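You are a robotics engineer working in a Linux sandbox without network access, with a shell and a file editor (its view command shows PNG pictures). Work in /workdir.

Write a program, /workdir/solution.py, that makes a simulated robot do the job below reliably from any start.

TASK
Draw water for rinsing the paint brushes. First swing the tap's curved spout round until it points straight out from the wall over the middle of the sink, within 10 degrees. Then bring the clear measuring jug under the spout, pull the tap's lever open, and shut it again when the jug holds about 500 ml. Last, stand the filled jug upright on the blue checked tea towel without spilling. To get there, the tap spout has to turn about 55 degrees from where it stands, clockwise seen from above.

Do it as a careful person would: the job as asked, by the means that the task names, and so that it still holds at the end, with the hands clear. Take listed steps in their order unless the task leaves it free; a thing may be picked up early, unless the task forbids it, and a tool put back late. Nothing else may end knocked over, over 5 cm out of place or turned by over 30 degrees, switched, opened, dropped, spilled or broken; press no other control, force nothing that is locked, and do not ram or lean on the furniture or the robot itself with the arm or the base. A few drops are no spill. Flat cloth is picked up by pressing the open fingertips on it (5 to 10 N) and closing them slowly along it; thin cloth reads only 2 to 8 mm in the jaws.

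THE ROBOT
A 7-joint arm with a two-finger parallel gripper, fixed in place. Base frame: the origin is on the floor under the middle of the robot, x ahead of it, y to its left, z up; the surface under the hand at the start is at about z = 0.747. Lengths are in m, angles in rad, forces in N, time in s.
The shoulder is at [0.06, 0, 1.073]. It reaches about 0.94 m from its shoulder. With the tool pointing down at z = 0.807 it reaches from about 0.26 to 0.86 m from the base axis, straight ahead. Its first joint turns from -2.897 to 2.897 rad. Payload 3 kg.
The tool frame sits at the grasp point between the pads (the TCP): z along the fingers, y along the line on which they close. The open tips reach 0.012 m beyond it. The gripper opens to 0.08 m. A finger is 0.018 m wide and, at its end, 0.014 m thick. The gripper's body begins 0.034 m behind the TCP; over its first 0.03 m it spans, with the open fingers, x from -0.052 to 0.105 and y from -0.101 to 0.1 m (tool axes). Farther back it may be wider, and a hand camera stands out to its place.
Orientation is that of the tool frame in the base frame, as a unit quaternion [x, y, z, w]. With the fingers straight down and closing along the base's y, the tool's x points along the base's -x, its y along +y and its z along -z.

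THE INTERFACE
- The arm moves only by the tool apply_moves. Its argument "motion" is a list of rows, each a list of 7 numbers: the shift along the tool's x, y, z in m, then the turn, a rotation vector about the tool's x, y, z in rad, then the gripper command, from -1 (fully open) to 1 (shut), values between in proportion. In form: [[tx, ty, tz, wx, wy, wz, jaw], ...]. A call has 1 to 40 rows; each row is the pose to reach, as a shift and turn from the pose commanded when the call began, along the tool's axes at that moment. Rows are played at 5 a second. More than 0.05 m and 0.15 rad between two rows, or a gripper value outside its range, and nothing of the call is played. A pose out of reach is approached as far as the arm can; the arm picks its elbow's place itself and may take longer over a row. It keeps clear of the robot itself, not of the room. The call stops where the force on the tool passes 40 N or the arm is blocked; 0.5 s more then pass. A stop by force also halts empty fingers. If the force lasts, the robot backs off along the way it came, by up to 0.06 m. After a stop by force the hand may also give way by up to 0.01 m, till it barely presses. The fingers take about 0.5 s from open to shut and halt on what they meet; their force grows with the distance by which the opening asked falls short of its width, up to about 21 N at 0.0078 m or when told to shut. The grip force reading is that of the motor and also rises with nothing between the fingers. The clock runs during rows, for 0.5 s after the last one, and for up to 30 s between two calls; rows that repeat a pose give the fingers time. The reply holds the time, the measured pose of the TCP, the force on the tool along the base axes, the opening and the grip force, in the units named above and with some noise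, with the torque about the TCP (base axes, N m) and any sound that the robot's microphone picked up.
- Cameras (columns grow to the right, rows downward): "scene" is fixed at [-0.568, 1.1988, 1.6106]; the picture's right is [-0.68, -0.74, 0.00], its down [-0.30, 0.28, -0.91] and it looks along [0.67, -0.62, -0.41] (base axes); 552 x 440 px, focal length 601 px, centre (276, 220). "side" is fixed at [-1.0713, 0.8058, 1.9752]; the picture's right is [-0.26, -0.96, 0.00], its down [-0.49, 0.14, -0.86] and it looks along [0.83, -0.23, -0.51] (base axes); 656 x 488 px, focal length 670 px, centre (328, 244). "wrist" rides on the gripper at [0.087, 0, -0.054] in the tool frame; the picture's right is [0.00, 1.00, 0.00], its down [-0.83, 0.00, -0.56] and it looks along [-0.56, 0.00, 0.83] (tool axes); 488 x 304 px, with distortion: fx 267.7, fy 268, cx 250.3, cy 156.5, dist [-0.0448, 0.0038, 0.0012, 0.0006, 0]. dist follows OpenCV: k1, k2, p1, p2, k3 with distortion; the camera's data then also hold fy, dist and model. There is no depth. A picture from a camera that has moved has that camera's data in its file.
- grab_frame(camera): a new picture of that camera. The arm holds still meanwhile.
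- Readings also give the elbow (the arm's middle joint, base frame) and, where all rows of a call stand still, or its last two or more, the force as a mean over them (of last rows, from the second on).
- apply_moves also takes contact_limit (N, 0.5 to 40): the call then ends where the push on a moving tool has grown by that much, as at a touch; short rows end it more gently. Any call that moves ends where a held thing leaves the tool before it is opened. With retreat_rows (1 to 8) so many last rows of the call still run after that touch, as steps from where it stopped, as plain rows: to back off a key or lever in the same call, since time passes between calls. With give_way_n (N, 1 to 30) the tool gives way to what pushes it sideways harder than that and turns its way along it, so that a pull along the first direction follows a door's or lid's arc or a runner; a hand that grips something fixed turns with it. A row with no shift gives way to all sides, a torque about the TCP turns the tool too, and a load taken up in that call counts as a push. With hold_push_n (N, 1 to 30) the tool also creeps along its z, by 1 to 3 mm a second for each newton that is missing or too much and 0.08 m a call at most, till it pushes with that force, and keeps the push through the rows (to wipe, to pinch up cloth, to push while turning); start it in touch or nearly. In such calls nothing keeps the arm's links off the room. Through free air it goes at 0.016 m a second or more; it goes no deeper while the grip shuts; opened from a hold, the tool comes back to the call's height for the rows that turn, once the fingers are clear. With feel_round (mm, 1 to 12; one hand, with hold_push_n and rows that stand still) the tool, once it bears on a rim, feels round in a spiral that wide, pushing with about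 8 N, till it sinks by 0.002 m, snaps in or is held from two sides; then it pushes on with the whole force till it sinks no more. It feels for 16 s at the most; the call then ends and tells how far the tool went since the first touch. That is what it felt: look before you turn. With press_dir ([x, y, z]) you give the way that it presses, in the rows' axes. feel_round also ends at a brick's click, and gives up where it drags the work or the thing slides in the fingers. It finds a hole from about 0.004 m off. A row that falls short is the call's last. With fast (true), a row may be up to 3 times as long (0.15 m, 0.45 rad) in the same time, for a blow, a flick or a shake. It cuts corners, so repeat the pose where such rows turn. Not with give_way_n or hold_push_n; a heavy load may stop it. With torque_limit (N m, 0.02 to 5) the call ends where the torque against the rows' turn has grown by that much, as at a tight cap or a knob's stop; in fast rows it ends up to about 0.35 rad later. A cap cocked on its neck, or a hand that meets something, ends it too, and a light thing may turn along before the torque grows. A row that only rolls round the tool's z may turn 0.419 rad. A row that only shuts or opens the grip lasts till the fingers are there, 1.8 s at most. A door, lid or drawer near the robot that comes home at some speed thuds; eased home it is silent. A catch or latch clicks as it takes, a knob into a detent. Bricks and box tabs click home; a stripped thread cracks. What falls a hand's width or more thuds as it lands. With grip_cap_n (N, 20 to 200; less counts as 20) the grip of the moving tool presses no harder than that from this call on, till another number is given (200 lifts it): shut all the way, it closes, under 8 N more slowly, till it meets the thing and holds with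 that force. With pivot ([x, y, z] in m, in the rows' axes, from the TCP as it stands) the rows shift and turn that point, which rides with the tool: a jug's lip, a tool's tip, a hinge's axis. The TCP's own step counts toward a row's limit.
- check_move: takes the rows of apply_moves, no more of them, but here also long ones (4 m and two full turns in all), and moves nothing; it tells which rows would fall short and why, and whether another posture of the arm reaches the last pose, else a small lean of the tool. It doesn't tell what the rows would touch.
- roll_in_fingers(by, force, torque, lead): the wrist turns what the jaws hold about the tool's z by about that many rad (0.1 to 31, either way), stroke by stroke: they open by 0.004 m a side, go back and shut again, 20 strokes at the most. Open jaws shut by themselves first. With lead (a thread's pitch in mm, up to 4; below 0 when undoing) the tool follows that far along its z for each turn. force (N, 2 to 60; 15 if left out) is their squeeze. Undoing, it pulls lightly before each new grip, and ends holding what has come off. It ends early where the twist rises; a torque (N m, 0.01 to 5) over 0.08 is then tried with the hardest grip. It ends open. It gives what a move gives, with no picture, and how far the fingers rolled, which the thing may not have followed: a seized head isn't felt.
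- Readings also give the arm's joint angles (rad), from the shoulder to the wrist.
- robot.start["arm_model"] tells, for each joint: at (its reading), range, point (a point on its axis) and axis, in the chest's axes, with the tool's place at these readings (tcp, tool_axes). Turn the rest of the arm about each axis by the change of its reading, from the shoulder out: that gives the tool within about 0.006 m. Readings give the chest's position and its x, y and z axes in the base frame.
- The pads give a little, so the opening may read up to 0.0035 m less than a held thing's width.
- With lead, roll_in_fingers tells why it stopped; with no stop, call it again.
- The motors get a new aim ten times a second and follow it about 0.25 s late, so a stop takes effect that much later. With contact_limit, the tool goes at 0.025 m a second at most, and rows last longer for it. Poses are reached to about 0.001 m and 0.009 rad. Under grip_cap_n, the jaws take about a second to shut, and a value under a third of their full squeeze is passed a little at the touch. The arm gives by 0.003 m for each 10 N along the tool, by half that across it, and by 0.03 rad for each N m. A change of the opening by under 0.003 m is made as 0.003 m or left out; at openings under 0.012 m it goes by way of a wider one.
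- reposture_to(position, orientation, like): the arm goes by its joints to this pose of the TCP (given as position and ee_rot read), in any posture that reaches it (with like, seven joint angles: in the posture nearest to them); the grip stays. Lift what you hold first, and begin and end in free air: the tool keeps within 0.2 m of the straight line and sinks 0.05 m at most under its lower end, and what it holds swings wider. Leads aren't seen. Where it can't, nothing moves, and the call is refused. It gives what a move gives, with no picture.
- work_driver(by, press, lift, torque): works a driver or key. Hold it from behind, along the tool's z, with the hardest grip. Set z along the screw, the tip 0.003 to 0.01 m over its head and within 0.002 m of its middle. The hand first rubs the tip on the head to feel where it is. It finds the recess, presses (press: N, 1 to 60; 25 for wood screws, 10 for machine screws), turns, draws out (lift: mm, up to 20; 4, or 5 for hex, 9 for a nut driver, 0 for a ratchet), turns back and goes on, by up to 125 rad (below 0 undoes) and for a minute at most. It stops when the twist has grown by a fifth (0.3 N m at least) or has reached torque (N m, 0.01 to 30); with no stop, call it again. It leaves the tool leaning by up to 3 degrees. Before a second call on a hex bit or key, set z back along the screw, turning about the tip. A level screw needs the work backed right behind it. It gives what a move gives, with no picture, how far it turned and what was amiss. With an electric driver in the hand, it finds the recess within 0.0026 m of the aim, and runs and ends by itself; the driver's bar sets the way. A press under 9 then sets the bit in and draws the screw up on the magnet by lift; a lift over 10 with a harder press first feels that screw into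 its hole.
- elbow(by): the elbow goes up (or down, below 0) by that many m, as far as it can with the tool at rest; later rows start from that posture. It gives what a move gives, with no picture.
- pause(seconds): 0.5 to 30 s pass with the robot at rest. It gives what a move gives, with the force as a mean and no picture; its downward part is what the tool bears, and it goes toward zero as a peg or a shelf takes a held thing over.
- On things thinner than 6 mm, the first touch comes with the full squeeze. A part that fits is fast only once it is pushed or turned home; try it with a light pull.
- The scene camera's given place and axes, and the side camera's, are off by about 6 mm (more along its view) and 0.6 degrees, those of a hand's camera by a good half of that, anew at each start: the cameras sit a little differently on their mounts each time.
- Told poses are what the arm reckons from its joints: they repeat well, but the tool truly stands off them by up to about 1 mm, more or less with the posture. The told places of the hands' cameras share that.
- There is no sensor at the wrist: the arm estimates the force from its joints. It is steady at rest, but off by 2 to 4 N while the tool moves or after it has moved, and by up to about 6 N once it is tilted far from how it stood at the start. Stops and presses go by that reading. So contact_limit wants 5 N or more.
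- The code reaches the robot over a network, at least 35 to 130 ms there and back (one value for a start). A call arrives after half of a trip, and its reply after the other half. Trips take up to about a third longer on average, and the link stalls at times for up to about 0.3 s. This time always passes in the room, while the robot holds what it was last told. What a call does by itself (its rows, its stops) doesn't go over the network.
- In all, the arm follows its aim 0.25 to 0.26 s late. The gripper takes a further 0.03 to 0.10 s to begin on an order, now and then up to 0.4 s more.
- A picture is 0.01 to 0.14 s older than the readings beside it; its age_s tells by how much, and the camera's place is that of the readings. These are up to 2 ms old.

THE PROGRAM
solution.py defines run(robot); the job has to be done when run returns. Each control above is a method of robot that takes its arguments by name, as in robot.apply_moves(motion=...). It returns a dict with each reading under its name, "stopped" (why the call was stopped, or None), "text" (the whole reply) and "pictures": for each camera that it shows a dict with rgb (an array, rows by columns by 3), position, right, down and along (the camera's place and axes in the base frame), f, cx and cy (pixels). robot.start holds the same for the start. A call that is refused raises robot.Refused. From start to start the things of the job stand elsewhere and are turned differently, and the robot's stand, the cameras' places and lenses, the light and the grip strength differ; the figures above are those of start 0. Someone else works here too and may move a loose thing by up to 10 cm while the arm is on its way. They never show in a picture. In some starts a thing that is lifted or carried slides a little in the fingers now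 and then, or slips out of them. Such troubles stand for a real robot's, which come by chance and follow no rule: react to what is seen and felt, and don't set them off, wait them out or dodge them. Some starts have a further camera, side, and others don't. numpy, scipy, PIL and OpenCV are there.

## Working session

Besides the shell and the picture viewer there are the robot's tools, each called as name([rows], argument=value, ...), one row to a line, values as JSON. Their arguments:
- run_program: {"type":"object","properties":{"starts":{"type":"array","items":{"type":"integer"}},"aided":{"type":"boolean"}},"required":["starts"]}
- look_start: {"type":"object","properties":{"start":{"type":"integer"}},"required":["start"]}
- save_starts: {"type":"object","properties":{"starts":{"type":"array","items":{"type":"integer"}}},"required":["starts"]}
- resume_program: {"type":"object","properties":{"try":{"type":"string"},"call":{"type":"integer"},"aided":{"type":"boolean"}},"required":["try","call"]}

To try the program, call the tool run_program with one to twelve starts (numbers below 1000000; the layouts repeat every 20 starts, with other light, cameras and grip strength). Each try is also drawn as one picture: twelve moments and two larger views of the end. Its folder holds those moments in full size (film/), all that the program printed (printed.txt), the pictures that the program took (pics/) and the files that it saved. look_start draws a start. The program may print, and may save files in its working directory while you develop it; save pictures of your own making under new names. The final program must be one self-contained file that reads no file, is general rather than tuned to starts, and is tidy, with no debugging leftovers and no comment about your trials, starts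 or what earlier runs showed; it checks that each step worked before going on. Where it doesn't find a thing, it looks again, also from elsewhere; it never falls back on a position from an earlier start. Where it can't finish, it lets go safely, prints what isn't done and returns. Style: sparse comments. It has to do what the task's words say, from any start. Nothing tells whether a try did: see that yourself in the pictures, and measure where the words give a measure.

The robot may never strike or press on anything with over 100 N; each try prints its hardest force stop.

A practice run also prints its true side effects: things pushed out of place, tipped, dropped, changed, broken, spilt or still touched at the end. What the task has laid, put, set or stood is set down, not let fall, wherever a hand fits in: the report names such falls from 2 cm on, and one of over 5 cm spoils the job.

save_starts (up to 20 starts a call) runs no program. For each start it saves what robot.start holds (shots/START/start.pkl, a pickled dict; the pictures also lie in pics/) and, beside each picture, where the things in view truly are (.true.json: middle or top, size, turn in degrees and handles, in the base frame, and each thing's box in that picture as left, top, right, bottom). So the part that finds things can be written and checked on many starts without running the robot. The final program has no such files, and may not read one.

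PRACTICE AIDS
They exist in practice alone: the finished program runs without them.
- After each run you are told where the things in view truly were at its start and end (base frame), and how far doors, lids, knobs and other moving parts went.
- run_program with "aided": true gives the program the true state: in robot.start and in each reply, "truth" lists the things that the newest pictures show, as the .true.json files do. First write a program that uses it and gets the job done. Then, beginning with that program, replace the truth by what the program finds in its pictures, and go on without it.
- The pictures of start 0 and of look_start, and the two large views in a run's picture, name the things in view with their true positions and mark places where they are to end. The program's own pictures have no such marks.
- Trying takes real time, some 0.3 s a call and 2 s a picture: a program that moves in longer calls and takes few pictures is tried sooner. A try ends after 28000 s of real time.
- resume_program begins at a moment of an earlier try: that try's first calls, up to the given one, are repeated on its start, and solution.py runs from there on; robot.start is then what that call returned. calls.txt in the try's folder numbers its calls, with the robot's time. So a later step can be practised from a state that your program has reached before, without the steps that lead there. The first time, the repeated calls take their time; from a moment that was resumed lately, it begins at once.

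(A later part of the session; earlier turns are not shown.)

```bash
sed -n 820,1230p /workdir/solution.py
```

```text
        self.tilt = 0.0  # how far the lever may stand open
        self.volume = None

    def go_and_shoot(self, target, heading, dip, distance):
        """A shot of a place, from the nearest viewpoint that the arm can take."""
        for farther, steeper, rounder in VIEW_CHANGES:
            pose = viewpoint(np.array(target), heading + rounder, dip + steeper, distance * farther)
            if self.arm.clearance(self.arm.posture(pose)) > 0.02 and self.arm.travel(pose):
                return self.arm.shoot()
        raise Unfinished("the arm cannot get to a place to look from")

    def view(self, *view):
        return self.arm.develop(self.go_and_shoot(*view))

    def view_of(self, place, dip, distance):
        return self.view(place, np.degrees(wrap(self.facing(place) + pi)), dip, distance)

    def facing(self, place):
        """The direction from a place to the robot."""
        return bearing_of(self.arm.shoulder - place)

    # The sink and the spout

    def find_bench(self):
        arm = self.arm
        self.room.put_spout(*radians(np.arange(-90, 91, 15)))
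        for bearing in (None, 0.0, 0.7, -0.7, 1.4):
            arm.origin, arm.basis = np.zeros(3), np.eye(3)
            if bearing is not None:
                pose = 0.45 * level_dir(bearing) + (WORKTOP_HEIGHT + 0.45) * Z, hand(bearing)
                arm.swing_to(pose, arm.posture(pose))
            shot = arm.shoot()
            arm.mount = find_mount_error(*shot) or arm.mount
            score, origin, yaw = search_sink([arm.develop(shot), arm.look("scene")])
            arm.correct(origin, yaw)
            if score > 0.35 and self.measure_tap():
                return
        raise Unfinished("the sink and its tap were not found")

    def measure_tap(self):
        arm = self.arm
        shots = [self.go_and_shoot(*view) for view in TAP_VIEWS]
        *correction, match = fit_bench([arm.develop(shot) for shot in shots])
        if match < 0.35:
            return False
        arm.correct(*correction)
        pictures = [arm.develop(shot) for shot in shots]
        swing = find_swing(pictures[1:])
        if swing is None:
            return False
        arm.correct(*fit_bench(pictures, swing)[:3])
        self.swing = swing
        self.room.put_spout(swing)
        return True

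    def see_spout(self):
        for view in SPOUT_VIEWS + TAP_VIEWS[1:]:
            swing = find_swing([self.view(*view)])
            if swing is not None:
                self.swing = swing
                self.room.put_spout(swing)
                return
        raise Unfinished("the spout was lost from sight")

    def swing_spout(self, goal=0.0):
        arm = self.arm
        for _ in range(4):
            if abs(self.swing - goal) < radians(4):
                return
            swings = np.linspace(self.swing, goal, int(abs(self.swing - goal) / 0.06) + 3)
            arc = [spout_grip(swing) for swing in swings]
            if not arm.travel(backed(arc[0], 0.07)):
                break
            if arm.move(arc[0], step=0.02, contact_limit=9):
                arm.set_jaw(0)
                if arm.opening > SPOUT_RADIUS:
                    arm.follow(arc)
            arm.set_jaw(WIDE)
            arm.move(backed(arm.pose, 0.08))
            self.room.put_spout(*swings[::2])
            self.see_spout()
        if abs(self.swing - goal) > radians(8):
            raise Unfinished("the spout could not be swung")

    def check_spout(self):
        self.see_spout()
        self.swing_spout()

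    # Finding the loose things

    def see_jug(self, picture, near, radius=0.13):
        """Take the jug's place from a picture; a weaker match will do right where it is expected."""
        foot, match = find_jug(picture, near, radius)
        if match < 0.35:
            foot, match = find_jug(picture, near, 0.012)
            if match < 0.21:
                return False
        self.sightings = (self.sightings[-2:] if norm(foot - near) < 0.02 else []) + [picture]
        self.yaw = find_handle(self.sightings, foot)
        self.foot = fit_jug(picture, foot, self.yaw)
        self.room.put_jug(self.foot, self.yaw)
        return True

    def survey(self):
        """Look over the bench for the jug, and for the tall bottle that the arm must miss."""
        pictures, best = [], (None, 0.25)
        for view in SURVEY_VIEWS:
            pictures.append(self.view(*view))
            best = max(best, find_jug(pictures[-1]), key=lambda item: item[1])
            bottle = find_bottle(pictures[-2:])
            if bottle is not None:
                self.room.put("bottle", bottle + np.linspace(0.03, 0.23, 8)[:, None] * Z, 0.06)
            if best[1] > 0.42 and len(pictures) > 1:
                break
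        self.foot, self.sightings = best[0], []
        if self.foot is not None:
            for picture in pictures:
                self.see_jug(picture, best[0], 0.006)

    def locate_jug(self):
        """Look closely where the jug was last, and all round if it is not there."""
        for dip, distance in CLOSE_VIEWS:
            last = self.foot
            if last is None or not self.see_jug(self.view_of(last + 0.07 * Z, dip, distance), last):
                self.survey()
            elif norm(self.foot - last) < 0.04:
                return
        raise Unfinished("the jug was not found standing")

    def locate_towel(self):
        """The towel's middle, from a picture that shows nearly all of it."""
        best = (None, 0.0)
        for view in SURVEY_VIEWS:
            seen = find_towel(self.view(*view))
            if 0.005 < seen[1] < 0.9 * TOWEL_AREA:
                seen = find_towel(self.view_of(seen[0], 58, 0.5))
            best = max(best, seen, key=lambda item: item[1])
            if best[1] > 0.8 * TOWEL_AREA:
                break
        if best[1] < 0.4 * TOWEL_AREA:
            raise Unfinished("the towel was not found")
        return best[0]

    # Carrying the jug

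    def routes(self, bearing, goal):
        """Ways for the lifted jug to just above the goal: low, and round the spout and the basin's edge."""
        def way_out(side):
            return [upright([-0.24, 0.07 * side, DRAIN[2] + 0.07], pi), upright([-0.252, 0.09 * side, LIFT], pi),
                    upright([-0.257, 0.25 * side, LIFT], pi)]

        foot, end = self.foot, upright(goal + LIFT * Z, self.open_side(goal))
        if in_basin(foot) > 0 > in_basin(goal):
            return [way_out(np.sign(goal[1])) + [end]]
        if in_basin(goal) > 0 > in_basin(foot):
            off_wall = [upright([-0.13, foot[1], LIFT], bearing)] if foot[0] > -0.12 else []
            return [off_wall + way_out(np.sign(foot[1]))[::-1] + [end]]
        return [[end], [upright(end[0], bearing)]]

    def open_side(self, place):
        return pi if in_basin(place) > 0 else self.facing(place)

    def plan_move(self, goal, leans, leeway):
        """The easiest pinch, within leeway of midway between handle and lip, that goes the whole way; and that way."""
        arm, held = self.arm, (0.005, ["jug", "handle"])
        options = grid(radians(np.arange(-110, 111, 5)), [1, -1], radians(leans))
        bearings = self.open_side(self.foot) + options[:, 0]
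        costs = np.abs(options[:, 0]) + 0.7 * self.askew(bearings) + 6 * options[:, 2] + 0.15 * options[:, 1]
        for k in np.argsort(costs):
            bearing, hold = bearings[k], rim_grip(*options[k, 1:])
            pinch = compose(upright(self.foot, bearing), hold)
            if (self.askew(bearing) > radians(leeway) or self.room.clearance(pinch, 0.05, ["jug"]) < 0.01
                    or any(arm.clearance(arm.posture(shifted(pinch, z * Z)), *held) < 0.01 for z in (HOVER, 0))):
                continue
            for route in self.routes(bearing, goal):
                stops = [compose(stop, hold) for stop in route]
                way = through([shifted(pinch, LIFT * Z)] + stops, 0.04)
                if (all(self.room.clearance(pose, *held) > 0.01 for pose in way)
                        and all(arm.clearance(arm.posture(pose), *held) > 0.01 for pose in stops + way[::2])):
                    return bearing, hold, stops
        return None

    def askew(self, bearing):
        return np.abs(np.abs(wrap(bearing - self.yaw)) - pi / 2)

    def take_jug(self, bearing, hold):
        """Pinch the jug's wall; False if it has to be looked for again."""
        arm, planned = self.arm, self.foot
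        if not arm.travel(compose(upright(planned + HOVER * Z, bearing), hold)):
            return False
        if not self.see_jug(arm.look(), planned) and norm(planned - self.doubted) > 0.012:
            self.doubted = planned
            return False
        if norm(self.foot - planned) > 0.02 or self.askew(bearing) > radians(64):
            return False
        pinch = compose(upright(self.foot, bearing), hold)
        arm.move(shifted(pinch, (HOVER - 0.01) * Z), jaw=0.05)
        if arm.move(pinch, step=0.02, contact_limit=7):
            arm.set_jaw(0, 5)
            if self.holding:
                self.hold, self.sightings = hold, []
                return True
        self.let_go()
        return False

    @property
    def holding(self):
        return 0.0015 < self.arm.opening < 0.012

    @property
    def held_pose(self):
        return compose(self.arm.pose, inverse(self.hold))

    def pinched_deep(self):
        return pad_is_veiled(self.arm.look(), self.arm.to_work(self.arm.measured()))

    def carry(self, stops):
        """Lift the jug and take it through the stops; where the way is blocked, take it back."""
        arm, deep = self.arm, self.pinched_deep()
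        poses = [shifted(arm.pose, LIFT * Z)] + stops
        for passed in range(len(poses)):
            arrived = arm.move(poses[passed], step=0.025, sweep=0.08)
            if not arrived:
                arm.set_jaw(0)
                if self.holding:
                    arm.move(*poses[:passed][::-1], step=0.025, sweep=0.08)
            if not (arrived and self.holding):
                return
            # A jug that has slid is put down for a new grip if it is still low, else carried that much higher.
            if deep and not self.pinched_deep():
                if passed == 0 or self.held_pose[0][2] < DRAIN[2] / 2:
                    return
                deep, poses = False, [shifted(pose, SLIDE * Z) for pose in poses]

    def set_down(self):
        """Lower the jug until it bears on what lies under it, and let go."""
        ground = DRAIN[2] if in_basin(self.held_pose[0]) > 0 else 0.0
        for limit in (5, 7, 10):
            height = self.held_pose[0][2] - ground
            if not self.holding or height < 0.004:
                break
            self.arm.move(shifted(self.arm.pose, -(height + 0.02) * Z), step=0.004, contact_limit=limit)
        if not self.holding:
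            self.volume = None
        self.foot, self.hold = np.r_[self.held_pose[0][:2], ground], None
        self.let_go()

    def let_go(self):
        arm = self.arm
        if arm.opening > 0.0015:
            arm.set_jaw(0.045, 4)
        arm.move(shifted(arm.pose, (HOVER - 0.01) * Z), step=0.02)
        arm.set_jaw(WIDE, 1)

    def bring_jug(self, find_place, tolerance):
        """Stand the jug on a place, looking for both anew before and after every attempt."""
        for _ in range(10):
            goal = find_place()
            self.locate_jug()
            if norm((self.foot - goal)[:2]) < tolerance:
                return
            # Where no upright pinch goes the whole way, a leaning one first fetches the jug to an easier place.
            easier = DRAIN if in_basin(self.foot) > 0 else np.array([-0.2, 0.37 * np.sign(self.foot[1]), 0])
            plan = self.plan_move(goal, [0, 10], 48) or self.plan_move(easier, [0, 10, 20, 28, 35], 58)
            if plan is not None:
                if self.take_jug(*plan[:2]):
                    self.carry(plan[2])
                    self.set_down()
            elif in_basin(self.foot) > 0 and abs(self.swing) < SPOUT_ASIDE / 2:
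                self.swing_spout(SPOUT_ASIDE)
            else:
                raise Unfinished("the jug stands where the hand cannot take it")
        raise Unfinished("the jug could not be brought to its place")

    def bring_under_spout(self):
        self.bring_jug(lambda: DRAIN, 0.015)
        self.check_spout()

    def bring_to_towel(self):
        def find_place():
            if self.volume is None:  # a jug that slipped out may have lost water
                self.fill()
            return self.locate_towel()

        self.bring_jug(find_place, 0.04)

    # The water

    def work_lever(self, *stages):
        """Grip the lever, take it through each stage (a tilt to go to, seconds to stay) and let go."""
        arm, last = self.arm, 0.0
        arm.move(BESIDE_TAP, backed(lever_grip(0), 0.05), jaw=0.04)
        shift = find_lever(arm.look())
        arm.correct(shift, 0.0)
        self.foot = self.foot - shift
        worked = arm.move(lever_grip(0), step=0.02, contact_limit=9)
        if worked:
            arm.set_jaw(0)
            worked = arm.opening > LEVER_RADIUS
        for tilt, seconds in stages:
            if not worked:
                break
            way = np.linspace(last, tilt, int(abs(tilt - last) / 0.09) + 2)[1:]
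            worked = arm.follow([lever_grip(angle) for angle in [*way] + [tilt] * int(5 * seconds)])
            self.tilt, last = tilt if worked else max(tilt, last), tilt
        arm.set_jaw(0.04, 2)
        arm.move(backed(arm.pose, 0.04))
        return worked

    def shut_lever(self, when=0.0):
        """Push the lever home with the fingertips, setting off from just before it at the given time."""
        arm = self.arm
        arm.move(BESIDE_TAP, lever_push(max(self.tilt, GENTLE_TILT) + 0.15), jaw=0)
        if when - arm.clock > 0.3:
            arm.wait(when - arm.clock)
        arm.move(lever_push(0.02), step=0.005, contact_limit=20)
        for _ in range(4):
            before = arm.pose[0]
            arm.move(lever_push(-0.12), step=0.0015, contact_limit=14)
            if norm(arm.pose[0] - before) < 0.0015:
                break
        self.tilt = 0.0
        arm.move(shifted(arm.pose, -0.04 * X), BESIDE_TAP)
        arm.move(WATCH, jaw=WIDE)

    def watch_level(self):
        """Follow the rising water; the time at which to shut the tap."""
        arm, times, volumes, due = self.arm, [], [], np.inf
        arm.move(BESIDE_TAP, WATCH, jaw=WIDE)
        while arm.clock < due - WAY_TO_LEVER:
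            picture = arm.look()
            if find_jug(picture, self.foot, 0.006)[1] < 0.28:
                return 0.0
            times.append(arm.clock)
            volumes.append(find_volume(picture, self.foot))
            if len(times) > 4:
                rate, offset = theilslopes(volumes, times, method="joint")[:2]
                if rate < 2:
                    return 0.0
                due = (WANTED_ML - offset) / rate - SHUTTING_TIME
            arm.wait(0.5)
        return due

    def settled_volume(self):
        """The millilitres in the jug once they no longer rise; None if it is not under the spout."""
        arm = self.arm
        if not arm.travel(WATCH):
            raise Unfinished("the arm cannot get to where the jug's scale shows")
        for _ in range(3):
            volumes = []
            for seconds in (1, 5):
                arm.wait(seconds)
                picture = arm.look()
                if not self.see_jug(picture, self.foot) or norm((self.foot - DRAIN)[:2]) > 0.025:
                    return None
                volumes.append(find_volume(picture, self.foot))
            if volumes[1] < volumes[0] + 15:
                return volumes[1]
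            self.shut_lever()
        raise Unfinished("the tap could not be shut")

    def fill(self):
        """Watch the jug fill; what is missing from a part-filled jug is added in short timed pulls."""
        for _ in range(10):
            volume = self.settled_volume()
            if volume is None:
                self.bring_under_spout()
                continue
            self.volume, missing = volume, WANTED_ML - volume
            if missing < TOLERATED_ML:
                return
            if missing > 400:
                worked = self.work_lever((FULL_TILT, 0), (GENTLE_TILT, 0.2))
                self.shut_lever(self.watch_level() if worked else 0.0)
            else:
                worked = self.work_lever((GENTLE_TILT + LEVER_PLAY, min(missing, 220) / GENTLE_FLOW - 0.8), (0.0, 0))
                self.shut_lever()
            if not worked:
                self.measure_tap()
        raise Unfinished("the jug could not be filled")

    # The end

    def check_all(self):
        self.check_spout()
        self.bring_to_towel()

    def give_up(self):
        if self.hold is not None:
            self.set_down()
        if self.tilt:
            self.shut_lever()
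        self.arm.set_jaw(WIDE)


def run(robot):
    job = Job(robot)
    steps = [("finding the tap", job.find_bench), ("swinging the spout", job.swing_spout),
             ("bringing the jug under the spout", job.bring_under_spout), ("drawing the water", job.fill),
             ("standing the jug on the towel", job.bring_to_towel), ("the last check", job.check_all)]
    for done, (_, step) in enumerate(steps):
        try:
            step()
        except (Unfinished, robot.Refused) as trouble:
            print(f"Stopped: {trouble}. Not done: {', '.join(name for name, _ in steps[done:])}.")
            with suppress(robot.Refused):
                job.give_up()
            return
    verdict = "Done" if job.volume < WANTED_ML + 2 * TOLERATED_ML else "Not done as asked, too much water"
    print(f"{verdict}: the jug stands on the towel with {job.volume:.0f} ml, "
          f"the spout is {abs(np.degrees(job.swing)):.0f} degrees off straight.")
```

run_program(starts=[200,201,202,203,204,205,206,207,208,209])

```text
start 200: the program ran to its end; ended at 217 s after 150 calls; force stops 0; side effects: none; picture: runs/036_start200/film.png
truly, at the start (base frame, m): tap spout middle [0.67, 0.438, 1.182], turned to 55.0 degrees (shut 0.0, open 60.0); measuring jug middle [0.344, 0.711, 0.982], turned 119.0 degrees; tea towel middle [0.021, 0.655, 0.913], its own corners [[0.22, 0.692, 0.911], [0.215, 0.694, 0.913], [0.211, 0.689, 0.914], [0.208, 0.686, 0.916]], 26% lying open
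truly, at the end (base frame, m): tap spout middle [0.601, 0.46, 1.182], turned to -0.3 degrees (shut 0.0, open 60.0); measuring jug middle [0.008, 0.672, 0.986], turned 150.0 degrees; tea towel middle [0.021, 0.655, 0.913], its own corners [[0.22, 0.692, 0.911], [0.215, 0.694, 0.913], [0.211, 0.689, 0.914], [0.208, 0.686, 0.916]], 26% lying open; spray bottle trigger middle [0.194, 0.878, 1.135], turned to -0.0 degrees (shut 0.0, open 20.0); spray bottle middle [0.168, 0.904, 1.045], turned 135.0 degrees
truly, parts that move: tap spout turns from 0 (shut) to 60 (open) degrees: 55 at the start, -0.3 to 55 on the way, -0.3 at the end; tap lever turns from 0 (shut) to 40 (open) degrees: -0 at the start, -0 to 28 on the way, -0 at the end; spray bottle trigger turns from 0 (shut) to 20 (open) degrees: -0 at the start, -0 to -0 on the way, -0 at the end
Done: the jug stands on the towel with 496 ml, the spout is 0 degrees off straight.

start 201: the program ran to its end; ended at 219 s after 166 calls; force stops 0; side effects: none; picture: runs/036_start201/film.png
truly, at the start (base frame, m): tap spout middle [0.67, 0.438, 1.182], turned to 55.0 degrees (shut 0.0, open 60.0); measuring jug middle [0.125, 0.546, 0.982], turned 139.0 degrees; tea towel middle [0.021, 0.655, 0.913], its own corners [[0.22, 0.692, 0.911], [0.215, 0.694, 0.913], [0.211, 0.689, 0.914], [0.208, 0.686, 0.916]], 26% lying open
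truly, at the end (base frame, m): tap spout middle [0.602, 0.459, 1.182], turned to 0.4 degrees (shut 0.0, open 60.0); measuring jug middle [0.006, 0.658, 0.986], turned -165.0 degrees; tea towel middle [0.021, 0.655, 0.913], its own corners [[0.22, 0.692, 0.911], [0.215, 0.694, 0.913], [0.211, 0.689, 0.914], [0.208, 0.686, 0.916]], 26% lying open; spray bottle trigger middle [0.194, 0.878, 1.135], turned to -0.0 degrees (shut 0.0, open 20.0); spray bottle middle [0.168, 0.904, 1.045], turned 135.0 degrees
truly, parts that move: tap spout turns from 0 (shut) to 60 (open) degrees: 55 at the start, 0.4 to 55 on the way, 0.4 at the end; tap lever turns from 0 (shut) to 40 (open) degrees: -0 at the start, -0 to 27.5 on the way, -0 at the end; spray bottle trigger turns from 0 (shut) to 20 (open) degrees: -0 at the start, -0 to -0 on the way, -0 at the end
Done: the jug stands on the towel with 505 ml, the spout is 0 degrees off straight.

start 202: the program ran to its end; ended at 364 s after 253 calls; force stops 0; side effects: none; picture: runs/036_start202/film.png
truly, at the start (base frame, m): tap spout middle [0.67, 0.438, 1.182], turned to 55.0 degrees (shut 0.0, open 60.0); measuring jug middle [0.315, 0.687, 0.982], turned -167.0 degrees; tea towel middle [0.021, 0.655, 0.913], its own corners [[0.22, 0.692, 0.911], [0.215, 0.694, 0.913], [0.211, 0.689, 0.914], [0.208, 0.686, 0.916]], 26% lying open
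truly, at the end (base frame, m): tap spout middle [0.601, 0.46, 1.182], turned to -0.1 degrees (shut 0.0, open 60.0); measuring jug middle [0.006, 0.663, 0.986], turned 172.0 degrees; tea towel middle [0.021, 0.655, 0.913], its own corners [[0.22, 0.692, 0.911], [0.215, 0.694, 0.913], [0.211, 0.689, 0.914], [0.208, 0.686, 0.916]], 26% lying open; spray bottle trigger middle [0.194, 0.878, 1.135], turned to -0.0 degrees (shut 0.0, open 20.0); spray bottle middle [0.168, 0.904, 1.045], turned 135.0 degrees
truly, parts that move: tap spout turns from 0 (shut) to 60 (open) degrees: 55 at the start, -0.9 to 55 on the way, -0.1 at the end; tap lever turns from 0 (shut) to 40 (open) degrees: -0 at the start, -0 to 28 on the way, -0 at the end; spray bottle trigger turns from 0 (shut) to 20 (open) degrees: -0 at the start, -0 to -0 on the way, -0 at the end
Done: the jug stands on the towel with 482 ml, the spout is 0 degrees off straight.

start 203: the program ran to its end; ended at 232 s after 166 calls; force stops 0; side effects: none; picture: runs/036_start203/film.png
truly, at the start (base frame, m): tap spout middle [0.634, 0.473, 1.182], turned to 55.0 degrees (shut 0.0, open 60.0); measuring jug middle [0.133, 0.537, 0.982], turned 28.0 degrees; tea towel middle [-0.014, 0.69, 0.913], its own corners [[0.184, 0.728, 0.911], [0.18, 0.73, 0.913], [0.176, 0.724, 0.914], [0.172, 0.721, 0.916]], 26% lying open
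truly, at the end (base frame, m): tap spout middle [0.566, 0.495, 1.182], turned to 0.3 degrees (shut 0.0, open 60.0); measuring jug middle [-0.002, 0.695, 0.986], turned -5.0 degrees; tea towel middle [-0.014, 0.69, 0.913], its own corners [[0.184, 0.728, 0.911], [0.18, 0.73, 0.913], [0.176, 0.724, 0.914], [0.172, 0.721, 0.916]], 26% lying open; spray bottle trigger middle [0.159, 0.913, 1.135], turned to -0.0 degrees (shut 0.0, open 20.0); spray bottle middle [0.133, 0.939, 1.045], turned 135.0 degrees
truly, parts that move: tap spout turns from 0 (shut) to 60 (open) degrees: 55 at the start, 0.3 to 55 on the way, 0.3 at the end; tap lever turns from 0 (shut) to 40 (open) degrees: -0 at the start, -0 to 27.7 on the way, -0 at the end; spray bottle trigger turns from 0 (shut) to 20 (open) degrees: -0 at the start, -0 to -0 on the way, -0 at the end
Done: the jug stands on the towel with 502 ml, the spout is 0 degrees off straight.

start 204: the program ran to its end; ended at 189 s after 140 calls; force stops 0; side effects: none; picture: runs/036_start204/film.png
truly, at the start (base frame, m): tap spout middle [0.705, 0.403, 1.182], turned to 55.0 degrees (shut 0.0, open 60.0); measuring jug middle [0.345, 0.654, 0.982], turned 138.0 degrees; tea towel middle [0.056, 0.62, 0.913], its own corners [[0.255, 0.657, 0.911], [0.25, 0.659, 0.913], [0.247, 0.654, 0.914], [0.243, 0.65, 0.916]], 26% lying open
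truly, at the end (base frame, m): tap spout middle [0.636, 0.425, 1.182], turned to -0.2 degrees (shut 0.0, open 60.0); measuring jug middle [0.037, 0.627, 0.986], turned 169.0 degrees; tea towel middle [0.056, 0.62, 0.913], its own corners [[0.255, 0.657, 0.911], [0.25, 0.659, 0.913], [0.247, 0.654, 0.914], [0.243, 0.65, 0.916]], 26% lying open; spray bottle trigger middle [0.23, 0.842, 1.135], turned to -0.0 degrees (shut 0.0, open 20.0); spray bottle middle [0.204, 0.868, 1.045], turned 135.0 degrees
truly, parts that move: tap spout turns from 0 (shut) to 60 (open) degrees: 55 at the start, -0.2 to 55 on the way, -0.2 at the end; tap lever turns from 0 (shut) to 40 (open) degrees: -0 at the start, -0 to 28 on the way, -0 at the end; spray bottle trigger turns from 0 (shut) to 20 (open) degrees: -0 at the start, -0 to -0 on the way, -0 at the end
Done: the jug stands on the towel with 500 ml, the spout is 0 degrees off straight.

start 205: the program ran to its end; ended at 209 s after 155 calls; force stops 0; side effects: none; picture: runs/036_start205/film.png
truly, at the start (base frame, m): tap spout middle [0.67, 0.438, 1.182], turned to 55.0 degrees (shut 0.0, open 60.0); measuring jug middle [0.347, 0.73, 0.982], turned 59.0 degrees; tea towel middle [0.021, 0.655, 0.913], its own corners [[0.22, 0.692, 0.911], [0.215, 0.694, 0.913], [0.211, 0.689, 0.914], [0.208, 0.686, 0.916]], 26% lying open; spray bottle trigger middle [0.194, 0.878, 1.135], turned to -0.0 degrees (shut 0.0, open 20.0)
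truly, at the end (base frame, m): tap spout middle [0.601, 0.46, 1.182], turned to -0.2 degrees (shut 0.0, open 60.0); measuring jug middle [0.029, 0.672, 0.986], turned 47.0 degrees; tea towel middle [0.021, 0.655, 0.913], its own corners [[0.22, 0.692, 0.911], [0.215, 0.694, 0.913], [0.211, 0.689, 0.914], [0.208, 0.686, 0.916]], 26% lying open; spray bottle trigger middle [0.194, 0.878, 1.135], turned to -0.0 degrees (shut 0.0, open 20.0); spray bottle middle [0.168, 0.904, 1.045], turned 135.0 degrees
truly, parts that move: tap spout turns from 0 (shut) to 60 (open) degrees: 55 at the start, -0.2 to 55 on the way, -0.2 at the end; spray bottle trigger turns from 0 (shut) to 20 (open) degrees: -0 at the start, -0 to -0 on the way, -0 at the end; tap lever turns from 0 (shut) to 40 (open) degrees: -0 at the start, -0 to 27.5 on the way, -0 at the end
Done: the jug stands on the towel with 494 ml, the spout is 0 degrees off straight.

start 206: the program ran to its end; ended at 195 s after 151 calls; force stops 0; side effects: none; picture: runs/036_start206/film.png
truly, at the start (base frame, m): tap spout middle [0.705, 0.403, 1.182], turned to 55.0 degrees (shut 0.0, open 60.0); measuring jug middle [0.225, 0.508, 0.982], turned -62.0 degrees; tea towel middle [0.056, 0.62, 0.913], its own corners [[0.255, 0.657, 0.911], [0.25, 0.659, 0.913], [0.247, 0.654, 0.914], [0.243, 0.65, 0.916]], 26% lying open
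truly, at the end (base frame, m): tap spout middle [0.637, 0.424, 1.182], turned to 0.1 degrees (shut 0.0, open 60.0); measuring jug middle [0.066, 0.617, 0.986], turned -48.0 degrees; tea towel middle [0.056, 0.62, 0.913], its own corners [[0.255, 0.657, 0.911], [0.25, 0.659, 0.913], [0.247, 0.654, 0.914], [0.243, 0.65, 0.916]], 26% lying open; spray bottle trigger middle [0.23, 0.842, 1.135], turned to -0.0 degrees (shut 0.0, open 20.0); spray bottle middle [0.204, 0.868, 1.045], turned 135.0 degrees
truly, parts that move: tap spout turns from 0 (shut) to 60 (open) degrees: 55 at the start, 0.1 to 55 on the way, 0.1 at the end; tap lever turns from 0 (shut) to 40 (open) degrees: -0 at the start, -0 to 27.2 on the way, -0 at the end; spray bottle trigger turns from 0 (shut) to 20 (open) degrees: -0 at the start, -0 to -0 on the way, -0 at the end
Done: the jug stands on the towel with 492 ml, the spout is 0 degrees off straight.

start 207: the program ran to its end; ended at 188 s after 144 calls; force stops 0; side effects: none; picture: runs/036_start207/film.png
truly, at the start (base frame, m): tap spout middle [0.733, -0.214, 1.182], turned to 55.0 degrees (shut 0.0, open 60.0); measuring jug middle [0.505, 0.232, 0.982], turned 107.0 degrees; tea towel middle [0.428, 0.398, 0.913], its own corners [[0.595, 0.284, 0.911], [0.593, 0.289, 0.913], [0.586, 0.288, 0.914], [0.582, 0.288, 0.916]], 26% lying open; tap lever middle [0.778, -0.209, 0.982], turned to -0.0 degrees (shut 0.0, open 40.0)
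truly, at the end (base frame, m): tap spout middle [0.7, -0.15, 1.182], turned to -0.1 degrees (shut 0.0, open 60.0); measuring jug middle [0.427, 0.417, 0.986], turned 126.0 degrees; tea towel middle [0.428, 0.398, 0.913], its own corners [[0.595, 0.284, 0.911], [0.593, 0.289, 0.913], [0.586, 0.288, 0.914], [0.581, 0.288, 0.916]], 26% lying open; spray bottle trigger middle [0.708, 0.434, 1.135], turned to -0.0 degrees (shut 0.0, open 20.0); spray bottle middle [0.708, 0.47, 1.045], turned 90.0 degrees
truly, parts that move: tap spout turns from 0 (shut) to 60 (open) degrees: 55 at the start, -0.1 to 55 on the way, -0.1 at the end; tap lever turns from 0 (shut) to 40 (open) degrees: -0 at the start, -0 to 27.6 on the way, -0 at the end; spray bottle trigger turns from 0 (shut) to 20 (open) degrees: -0 at the start, -0 to -0 on the way, -0 at the end
Done: the jug stands on the towel with 502 ml, the spout is 0 degrees off straight.

start 208: the program ran to its end; ended at 208 s after 155 calls; force stops 0; side effects: none; picture: runs/036_start208/film.png
truly, at the start (base frame, m): tap spout middle [0.67, 0.509, 1.182], turned to 55.0 degrees (shut 0.0, open 60.0); measuring jug middle [0.389, 0.814, 0.982], turned -12.0 degrees; tea towel middle [0.021, 0.726, 0.913], its own corners [[0.22, 0.763, 0.911], [0.215, 0.765, 0.913], [0.211, 0.76, 0.914], [0.208, 0.756, 0.916]], 26% lying open
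truly, at the end (base frame, m): tap spout middle [0.601, 0.53, 1.182], turned to 0.3 degrees (shut 0.0, open 60.0); measuring jug middle [0.031, 0.742, 0.986], turned 39.0 degrees; tea towel middle [0.021, 0.726, 0.913], its own corners [[0.22, 0.763, 0.911], [0.215, 0.765, 0.913], [0.211, 0.76, 0.914], [0.208, 0.756, 0.916]], 26% lying open; spray bottle trigger middle [0.194, 0.948, 1.135], turned to -0.0 degrees (shut 0.0, open 20.0); spray bottle middle [0.168, 0.974, 1.045], turned 135.0 degrees
truly, parts that move: tap spout turns from 0 (shut) to 60 (open) degrees: 55 at the start, 0.3 to 55 on the way, 0.3 at the end; tap lever turns from 0 (shut) to 40 (open) degrees: -0 at the start, -0 to 28.2 on the way, -0 at the end; spray bottle trigger turns from 0 (shut) to 20 (open) degrees: -0 at the start, -0 to -0 on the way, -0 at the end
Done: the jug stands on the towel with 500 ml, the spout is 0 degrees off straight.

start 209: the program ran to its end; ended at 195 s after 141 calls; force stops 0; side effects: none; picture: runs/036_start209/film.png
truly, at the start (base frame, m): tap spout middle [0.733, -0.214, 1.182], turned to 55.0 degrees (shut 0.0, open 60.0); measuring jug middle [0.642, 0.223, 0.982], turned 105.0 degrees; tea towel middle [0.428, 0.398, 0.913], its own corners [[0.595, 0.284, 0.911], [0.593, 0.289, 0.913], [0.586, 0.288, 0.914], [0.582, 0.288, 0.916]], 26% lying open; spray bottle trigger middle [0.708, 0.433, 1.135], turned to -0.0 degrees (shut 0.0, open 20.0)
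truly, at the end (base frame, m): tap spout middle [0.7, -0.15, 1.182], turned to -0.1 degrees (shut 0.0, open 60.0); measuring jug middle [0.422, 0.415, 0.986], turned 133.0 degrees; tea towel middle [0.428, 0.398, 0.913], its own corners [[0.595, 0.284, 0.911], [0.593, 0.289, 0.913], [0.586, 0.288, 0.914], [0.582, 0.288, 0.916]], 26% lying open; spray bottle trigger middle [0.708, 0.433, 1.135], turned to -0.0 degrees (shut 0.0, open 20.0); spray bottle middle [0.708, 0.47, 1.045], turned 90.0 degrees
truly, parts that move: tap spout turns from 0 (shut) to 60 (open) degrees: 55 at the start, -0.1 to 55 on the way, -0.1 at the end; spray bottle trigger turns from 0 (shut) to 20 (open) degrees: -0 at the start, -0 to -0 on the way, -0 at the end; tap lever turns from 0 (shut) to 40 (open) degrees: -0 at the start, -0 to 27.7 on the way, -0 at the end
Done: the jug stands on the towel with 500 ml, the spout is 0 degrees off straight.
```

run_program(starts=[210,211,212,213,214,215,216,217,218,219])

```text
start 210: the program ran to its end; ended at 211 s after 159 calls; force stops 0; side effects: none; picture: runs/037_start210/film.png
truly, at the start (base frame, m): tap spout middle [0.634, 0.473, 1.182], turned to 55.0 degrees (shut 0.0, open 60.0); measuring jug middle [0.329, 0.808, 0.982], turned -159.0 degrees; tea towel middle [-0.014, 0.69, 0.913], its own corners [[0.184, 0.728, 0.911], [0.18, 0.73, 0.913], [0.176, 0.724, 0.914], [0.172, 0.721, 0.916]], 26% lying open
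truly, at the end (base frame, m): tap spout middle [0.566, 0.495, 1.182], turned to -0.2 degrees (shut 0.0, open 60.0); measuring jug middle [-0.031, 0.696, 0.986], turned -163.0 degrees; tea towel middle [-0.014, 0.69, 0.913], its own corners [[0.184, 0.728, 0.911], [0.18, 0.73, 0.913], [0.176, 0.724, 0.914], [0.172, 0.721, 0.916]], 26% lying open; spray bottle trigger middle [0.159, 0.913, 1.135], turned to -0.0 degrees (shut 0.0, open 20.0); spray bottle middle [0.133, 0.939, 1.045], turned 135.0 degrees
truly, parts that move: tap spout turns from 0 (shut) to 60 (open) degrees: 55 at the start, -0.2 to 55 on the way, -0.2 at the end; tap lever turns from 0 (shut) to 40 (open) degrees: -0 at the start, -0 to 27.3 on the way, -0 at the end; spray bottle trigger turns from 0 (shut) to 20 (open) degrees: -0 at the start, -0 to -0 on the way, -0 at the end
Done: the jug stands on the towel with 496 ml, the spout is 0 degrees off straight.

start 211: the program ran to its end; ended at 198 s after 140 calls; force stops 0; side effects: none; picture: runs/037_start211/film.png
truly, at the start (base frame, m): tap spout middle [0.67, 0.509, 1.182], turned to 55.0 degrees (shut 0.0, open 60.0); measuring jug middle [0.282, 0.812, 0.982], turned -8.0 degrees; tea towel middle [0.021, 0.726, 0.913], its own corners [[0.22, 0.763, 0.911], [0.215, 0.765, 0.913], [0.211, 0.76, 0.914], [0.208, 0.756, 0.916]], 26% lying open
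truly, at the end (base frame, m): tap spout middle [0.601, 0.53, 1.182], turned to 0.1 degrees (shut 0.0, open 60.0); measuring jug middle [0.033, 0.737, 0.986], turned 20.0 degrees; tea towel middle [0.021, 0.726, 0.913], its own corners [[0.22, 0.763, 0.911], [0.215, 0.765, 0.913], [0.211, 0.76, 0.914], [0.208, 0.756, 0.916]], 26% lying open; spray bottle trigger middle [0.194, 0.948, 1.135], turned to -0.0 degrees (shut 0.0, open 20.0); spray bottle middle [0.168, 0.974, 1.045], turned 135.0 degrees
truly, parts that move: tap spout turns from 0 (shut) to 60 (open) degrees: 55 at the start, 0.1 to 55 on the way, 0.1 at the end; tap lever turns from 0 (shut) to 40 (open) degrees: -0 at the start, -0 to 28 on the way, -0 at the end; spray bottle trigger turns from 0 (shut) to 20 (open) degrees: -0 at the start, -0 to -0 on the way, -0 at the end
Done: the jug stands on the towel with 490 ml, the spout is 0 degrees off straight.

start 212: the program ran to its end; ended at 225 s after 164 calls; force stops 0; side effects: none; picture: runs/037_start212/film.png
truly, at the start (base frame, m): tap spout middle [0.833, -0.164, 1.182], turned to 55.0 degrees (shut 0.0, open 60.0); measuring jug middle [0.726, 0.325, 0.982], turned 177.0 degrees; tea towel middle [0.528, 0.448, 0.913], its own corners [[0.694, 0.335, 0.911], [0.693, 0.339, 0.913], [0.686, 0.338, 0.914], [0.682, 0.338, 0.916]], 26% lying open
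truly, at the end (base frame, m): tap spout middle [0.8, -0.1, 1.182], turned to 0.2 degrees (shut 0.0, open 60.0); measuring jug middle [0.516, 0.456, 0.986], turned 177.0 degrees; tea towel middle [0.528, 0.448, 0.913], its own corners [[0.693, 0.334, 0.911], [0.691, 0.34, 0.913], [0.686, 0.338, 0.914], [0.681, 0.338, 0.916]], 26% lying open; spray bottle trigger middle [0.808, 0.483, 1.135], turned to -0.0 degrees (shut 0.0, open 20.0); spray bottle middle [0.808, 0.52, 1.045], turned 90.0 degrees
truly, parts that move: tap spout turns from 0 (shut) to 60 (open) degrees: 55 at the start, 0.2 to 55 on the way, 0.2 at the end; tap lever turns from 0 (shut) to 40 (open) degrees: -0 at the start, -0 to 28 on the way, -0 at the end; spray bottle trigger turns from 0 (shut) to 20 (open) degrees: -0 at the start, -0 to -0 on the way, -0 at the end
Done: the jug stands on the towel with 490 ml, the spout is 0 degrees off straight.

start 213: the program ran to its end; ended at 222 s after 170 calls; force stops 0; side effects: none; picture: runs/037_start213/film.png
truly, at the start (base frame, m): tap spout middle [0.67, 0.438, 1.182], turned to 55.0 degrees (shut 0.0, open 60.0); measuring jug middle [0.363, 0.752, 0.982], turned 121.0 degrees; tea towel middle [0.021, 0.655, 0.913], its own corners [[0.22, 0.692, 0.911], [0.215, 0.694, 0.913], [0.211, 0.689, 0.914], [0.208, 0.686, 0.916]], 26% lying open
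truly, at the end (base frame, m): tap spout middle [0.602, 0.459, 1.182], turned to 0.8 degrees (shut 0.0, open 60.0); measuring jug middle [0.005, 0.664, 0.986], turned 172.0 degrees; tea towel middle [0.021, 0.655, 0.913], its own corners [[0.22, 0.692, 0.911], [0.215, 0.694, 0.913], [0.211, 0.689, 0.914], [0.208, 0.686, 0.916]], 26% lying open; spray bottle trigger middle [0.194, 0.878, 1.135], turned to -0.0 degrees (shut 0.0, open 20.0); spray bottle middle [0.168, 0.904, 1.045], turned 135.0 degrees
truly, parts that move: tap spout turns from 0 (shut) to 60 (open) degrees: 55 at the start, 0.8 to 55 on the way, 0.8 at the end; tap lever turns from 0 (shut) to 40 (open) degrees: -0 at the start, -0 to 27.5 on the way, -0 at the end; spray bottle trigger turns from 0 (shut) to 20 (open) degrees: -0 at the start, -0 to -0 on the way, -0 at the end
Done: the jug stands on the towel with 505 ml, the spout is 1 degrees off straight.

start 214: the program ran to its end; ended at 192 s after 145 calls; force stops 0; side effects: none; picture: runs/037_start214/film.png
truly, at the start (base frame, m): tap spout middle [0.733, -0.164, 1.182], turned to 55.0 degrees (shut 0.0, open 60.0); measuring jug middle [0.523, 0.272, 0.982], turned 152.0 degrees; tea towel middle [0.428, 0.448, 0.913], its own corners [[0.595, 0.334, 0.911], [0.593, 0.339, 0.913], [0.586, 0.338, 0.914], [0.582, 0.338, 0.916]], 26% lying open
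truly, at the end (base frame, m): tap spout middle [0.7, -0.1, 1.182], turned to 0.3 degrees (shut 0.0, open 60.0); measuring jug middle [0.417, 0.456, 0.986], turned 174.0 degrees; tea towel middle [0.428, 0.448, 0.913], its own corners [[0.595, 0.334, 0.911], [0.593, 0.339, 0.913], [0.586, 0.338, 0.914], [0.582, 0.338, 0.916]], 26% lying open; spray bottle trigger middle [0.708, 0.483, 1.135], turned to -0.0 degrees (shut 0.0, open 20.0); spray bottle middle [0.708, 0.52, 1.045], turned 90.0 degrees
truly, parts that move: tap spout turns from 0 (shut) to 60 (open) degrees: 55 at the start, 0.3 to 55 on the way, 0.3 at the end; tap lever turns from 0 (shut) to 40 (open) degrees: -0 at the start, -0 to 27.2 on the way, -0 at the end; spray bottle trigger turns from 0 (shut) to 20 (open) degrees: -0 at the start, -0 to -0 on the way, -0 at the end
Done: the jug stands on the towel with 500 ml, the spout is 0 degrees off straight.

start 215: the program ran to its end; ended at 188 s after 146 calls; force stops 0; side effects: none; picture: runs/037_start215/film.png
truly, at the start (base frame, m): tap spout middle [0.634, 0.473, 1.182], turned to 55.0 degrees (shut 0.0, open 60.0); measuring jug middle [0.287, 0.733, 0.982], turned -92.0 degrees; tea towel middle [-0.014, 0.69, 0.913], its own corners [[0.184, 0.728, 0.911], [0.18, 0.73, 0.913], [0.176, 0.724, 0.914], [0.172, 0.721, 0.916]], 26% lying open
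truly, at the end (base frame, m): tap spout middle [0.566, 0.495, 1.182], turned to 0.2 degrees (shut 0.0, open 60.0); measuring jug middle [-0.005, 0.689, 0.986], turned -39.0 degrees; tea towel middle [-0.014, 0.69, 0.913], its own corners [[0.184, 0.728, 0.911], [0.18, 0.73, 0.913], [0.176, 0.724, 0.914], [0.172, 0.721, 0.916]], 26% lying open; spray bottle trigger middle [0.159, 0.913, 1.135], turned to -0.0 degrees (shut 0.0, open 20.0); spray bottle middle [0.133, 0.939, 1.045], turned 135.0 degrees
truly, parts that move: tap spout turns from 0 (shut) to 60 (open) degrees: 55 at the start, 0.2 to 55.2 on the way, 0.2 at the end; tap lever turns from 0 (shut) to 40 (open) degrees: -0 at the start, -0 to 27.5 on the way, -0 at the end; spray bottle trigger turns from 0 (shut) to 20 (open) degrees: -0 at the start, -0 to -0 on the way, -0 at the end
Done: the jug stands on the towel with 490 ml, the spout is 0 degrees off straight.

start 216: the program ran to its end; ended at 191 s after 130 calls; force stops 0; side effects: none; picture: runs/037_start216/film.png
truly, at the start (base frame, m): tap spout middle [0.74, 0.438, 1.182], turned to 55.0 degrees (shut 0.0, open 60.0); measuring jug middle [0.35, 0.75, 0.982], turned 105.0 degrees; tea towel middle [0.092, 0.655, 0.913], its own corners [[0.29, 0.692, 0.911], [0.286, 0.694, 0.913], [0.282, 0.689, 0.914], [0.278, 0.686, 0.916]], 26% lying open
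truly, at the end (base frame, m): tap spout middle [0.672, 0.46, 1.182], turned to 0.2 degrees (shut 0.0, open 60.0); measuring jug middle [0.075, 0.673, 0.986], turned 142.0 degrees; tea towel middle [0.092, 0.655, 0.913], its own corners [[0.29, 0.692, 0.911], [0.286, 0.694, 0.913], [0.282, 0.689, 0.914], [0.278, 0.686, 0.916]], 26% lying open; spray bottle trigger middle [0.265, 0.878, 1.135], turned to -0.0 degrees (shut 0.0, open 20.0); spray bottle middle [0.239, 0.904, 1.045], turned 135.0 degrees
truly, parts that move: tap spout turns from 0 (shut) to 60 (open) degrees: 55 at the start, 0.2 to 55 on the way, 0.2 at the end; tap lever turns from 0 (shut) to 40 (open) degrees: -0 at the start, -0 to 28.1 on the way, -0 at the end; spray bottle trigger turns from 0 (shut) to 20 (open) degrees: -0 at the start, -0 to -0 on the way, -0 at the end
Done: the jug stands on the towel with 525 ml, the spout is 0 degrees off straight.

start 217: the program ran to its end; ended at 220 s after 161 calls; force stops 0; side effects: none; picture: runs/037_start217/film.png
truly, at the start (base frame, m): tap spout middle [0.733, -0.114, 1.182], turned to 55.0 degrees (shut 0.0, open 60.0); measuring jug middle [0.747, 0.371, 0.982], turned -127.0 degrees; tea towel middle [0.428, 0.498, 0.913], its own corners [[0.595, 0.384, 0.911], [0.593, 0.389, 0.913], [0.586, 0.388, 0.914], [0.582, 0.388, 0.916]], 26% lying open
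truly, at the end (base frame, m): tap spout middle [0.7, -0.05, 1.182], turned to -0.1 degrees (shut 0.0, open 60.0); measuring jug middle [0.428, 0.49, 0.986], turned -92.0 degrees; tea towel middle [0.428, 0.498, 0.913], its own corners [[0.595, 0.384, 0.911], [0.593, 0.389, 0.913], [0.586, 0.388, 0.914], [0.582, 0.388, 0.916]], 26% lying open; spray bottle trigger middle [0.708, 0.533, 1.135], turned to -0.0 degrees (shut 0.0, open 20.0); spray bottle middle [0.708, 0.57, 1.045], turned 90.0 degrees
truly, parts that move: tap spout turns from 0 (shut) to 60 (open) degrees: 55 at the start, -0.1 to 55 on the way, -0.1 at the end; tap lever turns from 0 (shut) to 40 (open) degrees: -0 at the start, -0 to 28 on the way, -0 at the end; spray bottle trigger turns from 0 (shut) to 20 (open) degrees: -0 at the start, -0 to -0 on the way, -0 at the end
Done: the jug stands on the towel with 484 ml, the spout is 1 degrees off straight.

start 218: the program ran to its end; ended at 192 s after 139 calls; force stops 0; side effects: none; picture: runs/037_start218/film.png
truly, at the start (base frame, m): tap spout middle [0.67, 0.438, 1.182], turned to 55.0 degrees (shut 0.0, open 60.0); measuring jug middle [0.258, 0.74, 0.982], turned -38.0 degrees; tea towel middle [0.021, 0.655, 0.913], its own corners [[0.22, 0.692, 0.911], [0.215, 0.694, 0.913], [0.211, 0.689, 0.914], [0.208, 0.686, 0.916]], 26% lying open
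truly, at the end (base frame, m): tap spout middle [0.601, 0.46, 1.182], turned to 0.2 degrees (shut 0.0, open 60.0); measuring jug middle [0.034, 0.658, 0.986], turned -24.0 degrees; tea towel middle [0.021, 0.655, 0.913], its own corners [[0.22, 0.692, 0.911], [0.215, 0.694, 0.913], [0.211, 0.689, 0.914], [0.208, 0.686, 0.916]], 26% lying open; spray bottle trigger middle [0.194, 0.878, 1.135], turned to -0.0 degrees (shut 0.0, open 20.0); spray bottle middle [0.168, 0.904, 1.045], turned 135.0 degrees
truly, parts that move: tap spout turns from 0 (shut) to 60 (open) degrees: 55 at the start, 0.2 to 55 on the way, 0.2 at the end; tap lever turns from 0 (shut) to 40 (open) degrees: -0 at the start, -0 to 27.6 on the way, -0 at the end; spray bottle trigger turns from 0 (shut) to 20 (open) degrees: -0 at the start, -0 to -0 on the way, -0 at the end
Done: the jug stands on the towel with 482 ml, the spout is 1 degrees off straight.

start 219: the program ran to its end; ended at 192 s after 147 calls; force stops 0; side effects: none; picture: runs/037_start219/film.png
truly, at the start (base frame, m): tap spout middle [0.67, 0.438, 1.182], turned to 55.0 degrees (shut 0.0, open 60.0); measuring jug middle [0.372, 0.743, 0.982], turned 126.0 degrees; tea towel middle [0.021, 0.655, 0.913], its own corners [[0.22, 0.692, 0.911], [0.215, 0.694, 0.913], [0.211, 0.689, 0.914], [0.208, 0.686, 0.916]], 26% lying open
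truly, at the end (base frame, m): tap spout middle [0.602, 0.459, 1.182], turned to 0.6 degrees (shut 0.0, open 60.0); measuring jug middle [0.008, 0.672, 0.986], turned 150.0 degrees; tea towel middle [0.021, 0.655, 0.913], its own corners [[0.22, 0.692, 0.911], [0.215, 0.694, 0.913], [0.211, 0.689, 0.914], [0.208, 0.686, 0.916]], 26% lying open; spray bottle trigger middle [0.194, 0.878, 1.135], turned to -0.0 degrees (shut 0.0, open 20.0); spray bottle middle [0.168, 0.904, 1.045], turned 135.0 degrees
truly, parts that move: tap spout turns from 0 (shut) to 60 (open) degrees: 55 at the start, 0.6 to 55 on the way, 0.6 at the end; tap lever turns from 0 (shut) to 40 (open) degrees: -0 at the start, -0 to 27.5 on the way, -0 at the end; spray bottle trigger turns from 0 (shut) to 20 (open) degrees: -0 at the start, -0 to -0 on the way, -0 at the end
Done: the jug stands on the towel with 502 ml, the spout is 1 degrees off straight.
```

```bash
cd /workdir/dev; python3 v1.py 036; cp /tmp/a.png /tmp/a036.png; cat v1.py
```

```text
from common import *
import sys
ims=[];lab=[]
for d in sorted(glob.glob('../runs/%03d_start*'%int(sys.argv[1]))):
    calls=[l.split() for l in open(d+'/calls.txt')]
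    fs=sorted(glob.glob(d+'/pics/*_wrist.json')); J=[json.load(open(f)) for f in fs]
    # last picture from the low watching pose
    k=[i for i,j in enumerate(J) if j['position'][2]<0.97 and -0.62<j['along'][2]<-0.5][-1]
    im=np.array(Image.open(fs[k].replace('.json','.png')).convert('RGB'))[::-1,::-1][50:250,150:330].astype(np.float32)
    lo,hi=np.percentile(im,[1,99]); im=np.clip((im-lo)/(hi-lo),0,1)**.8*255
    ims.append(cv2.resize(im.astype(np.uint8),None,fx=2.2,fy=2.2,interpolation=cv2.INTER_CUBIC)); lab.append(d.split('start')[1]+' '+open(d+'/printed.txt').read().split('with ')[-1][:6])
sheet(ims,4,'/tmp/a.png',lab)
```

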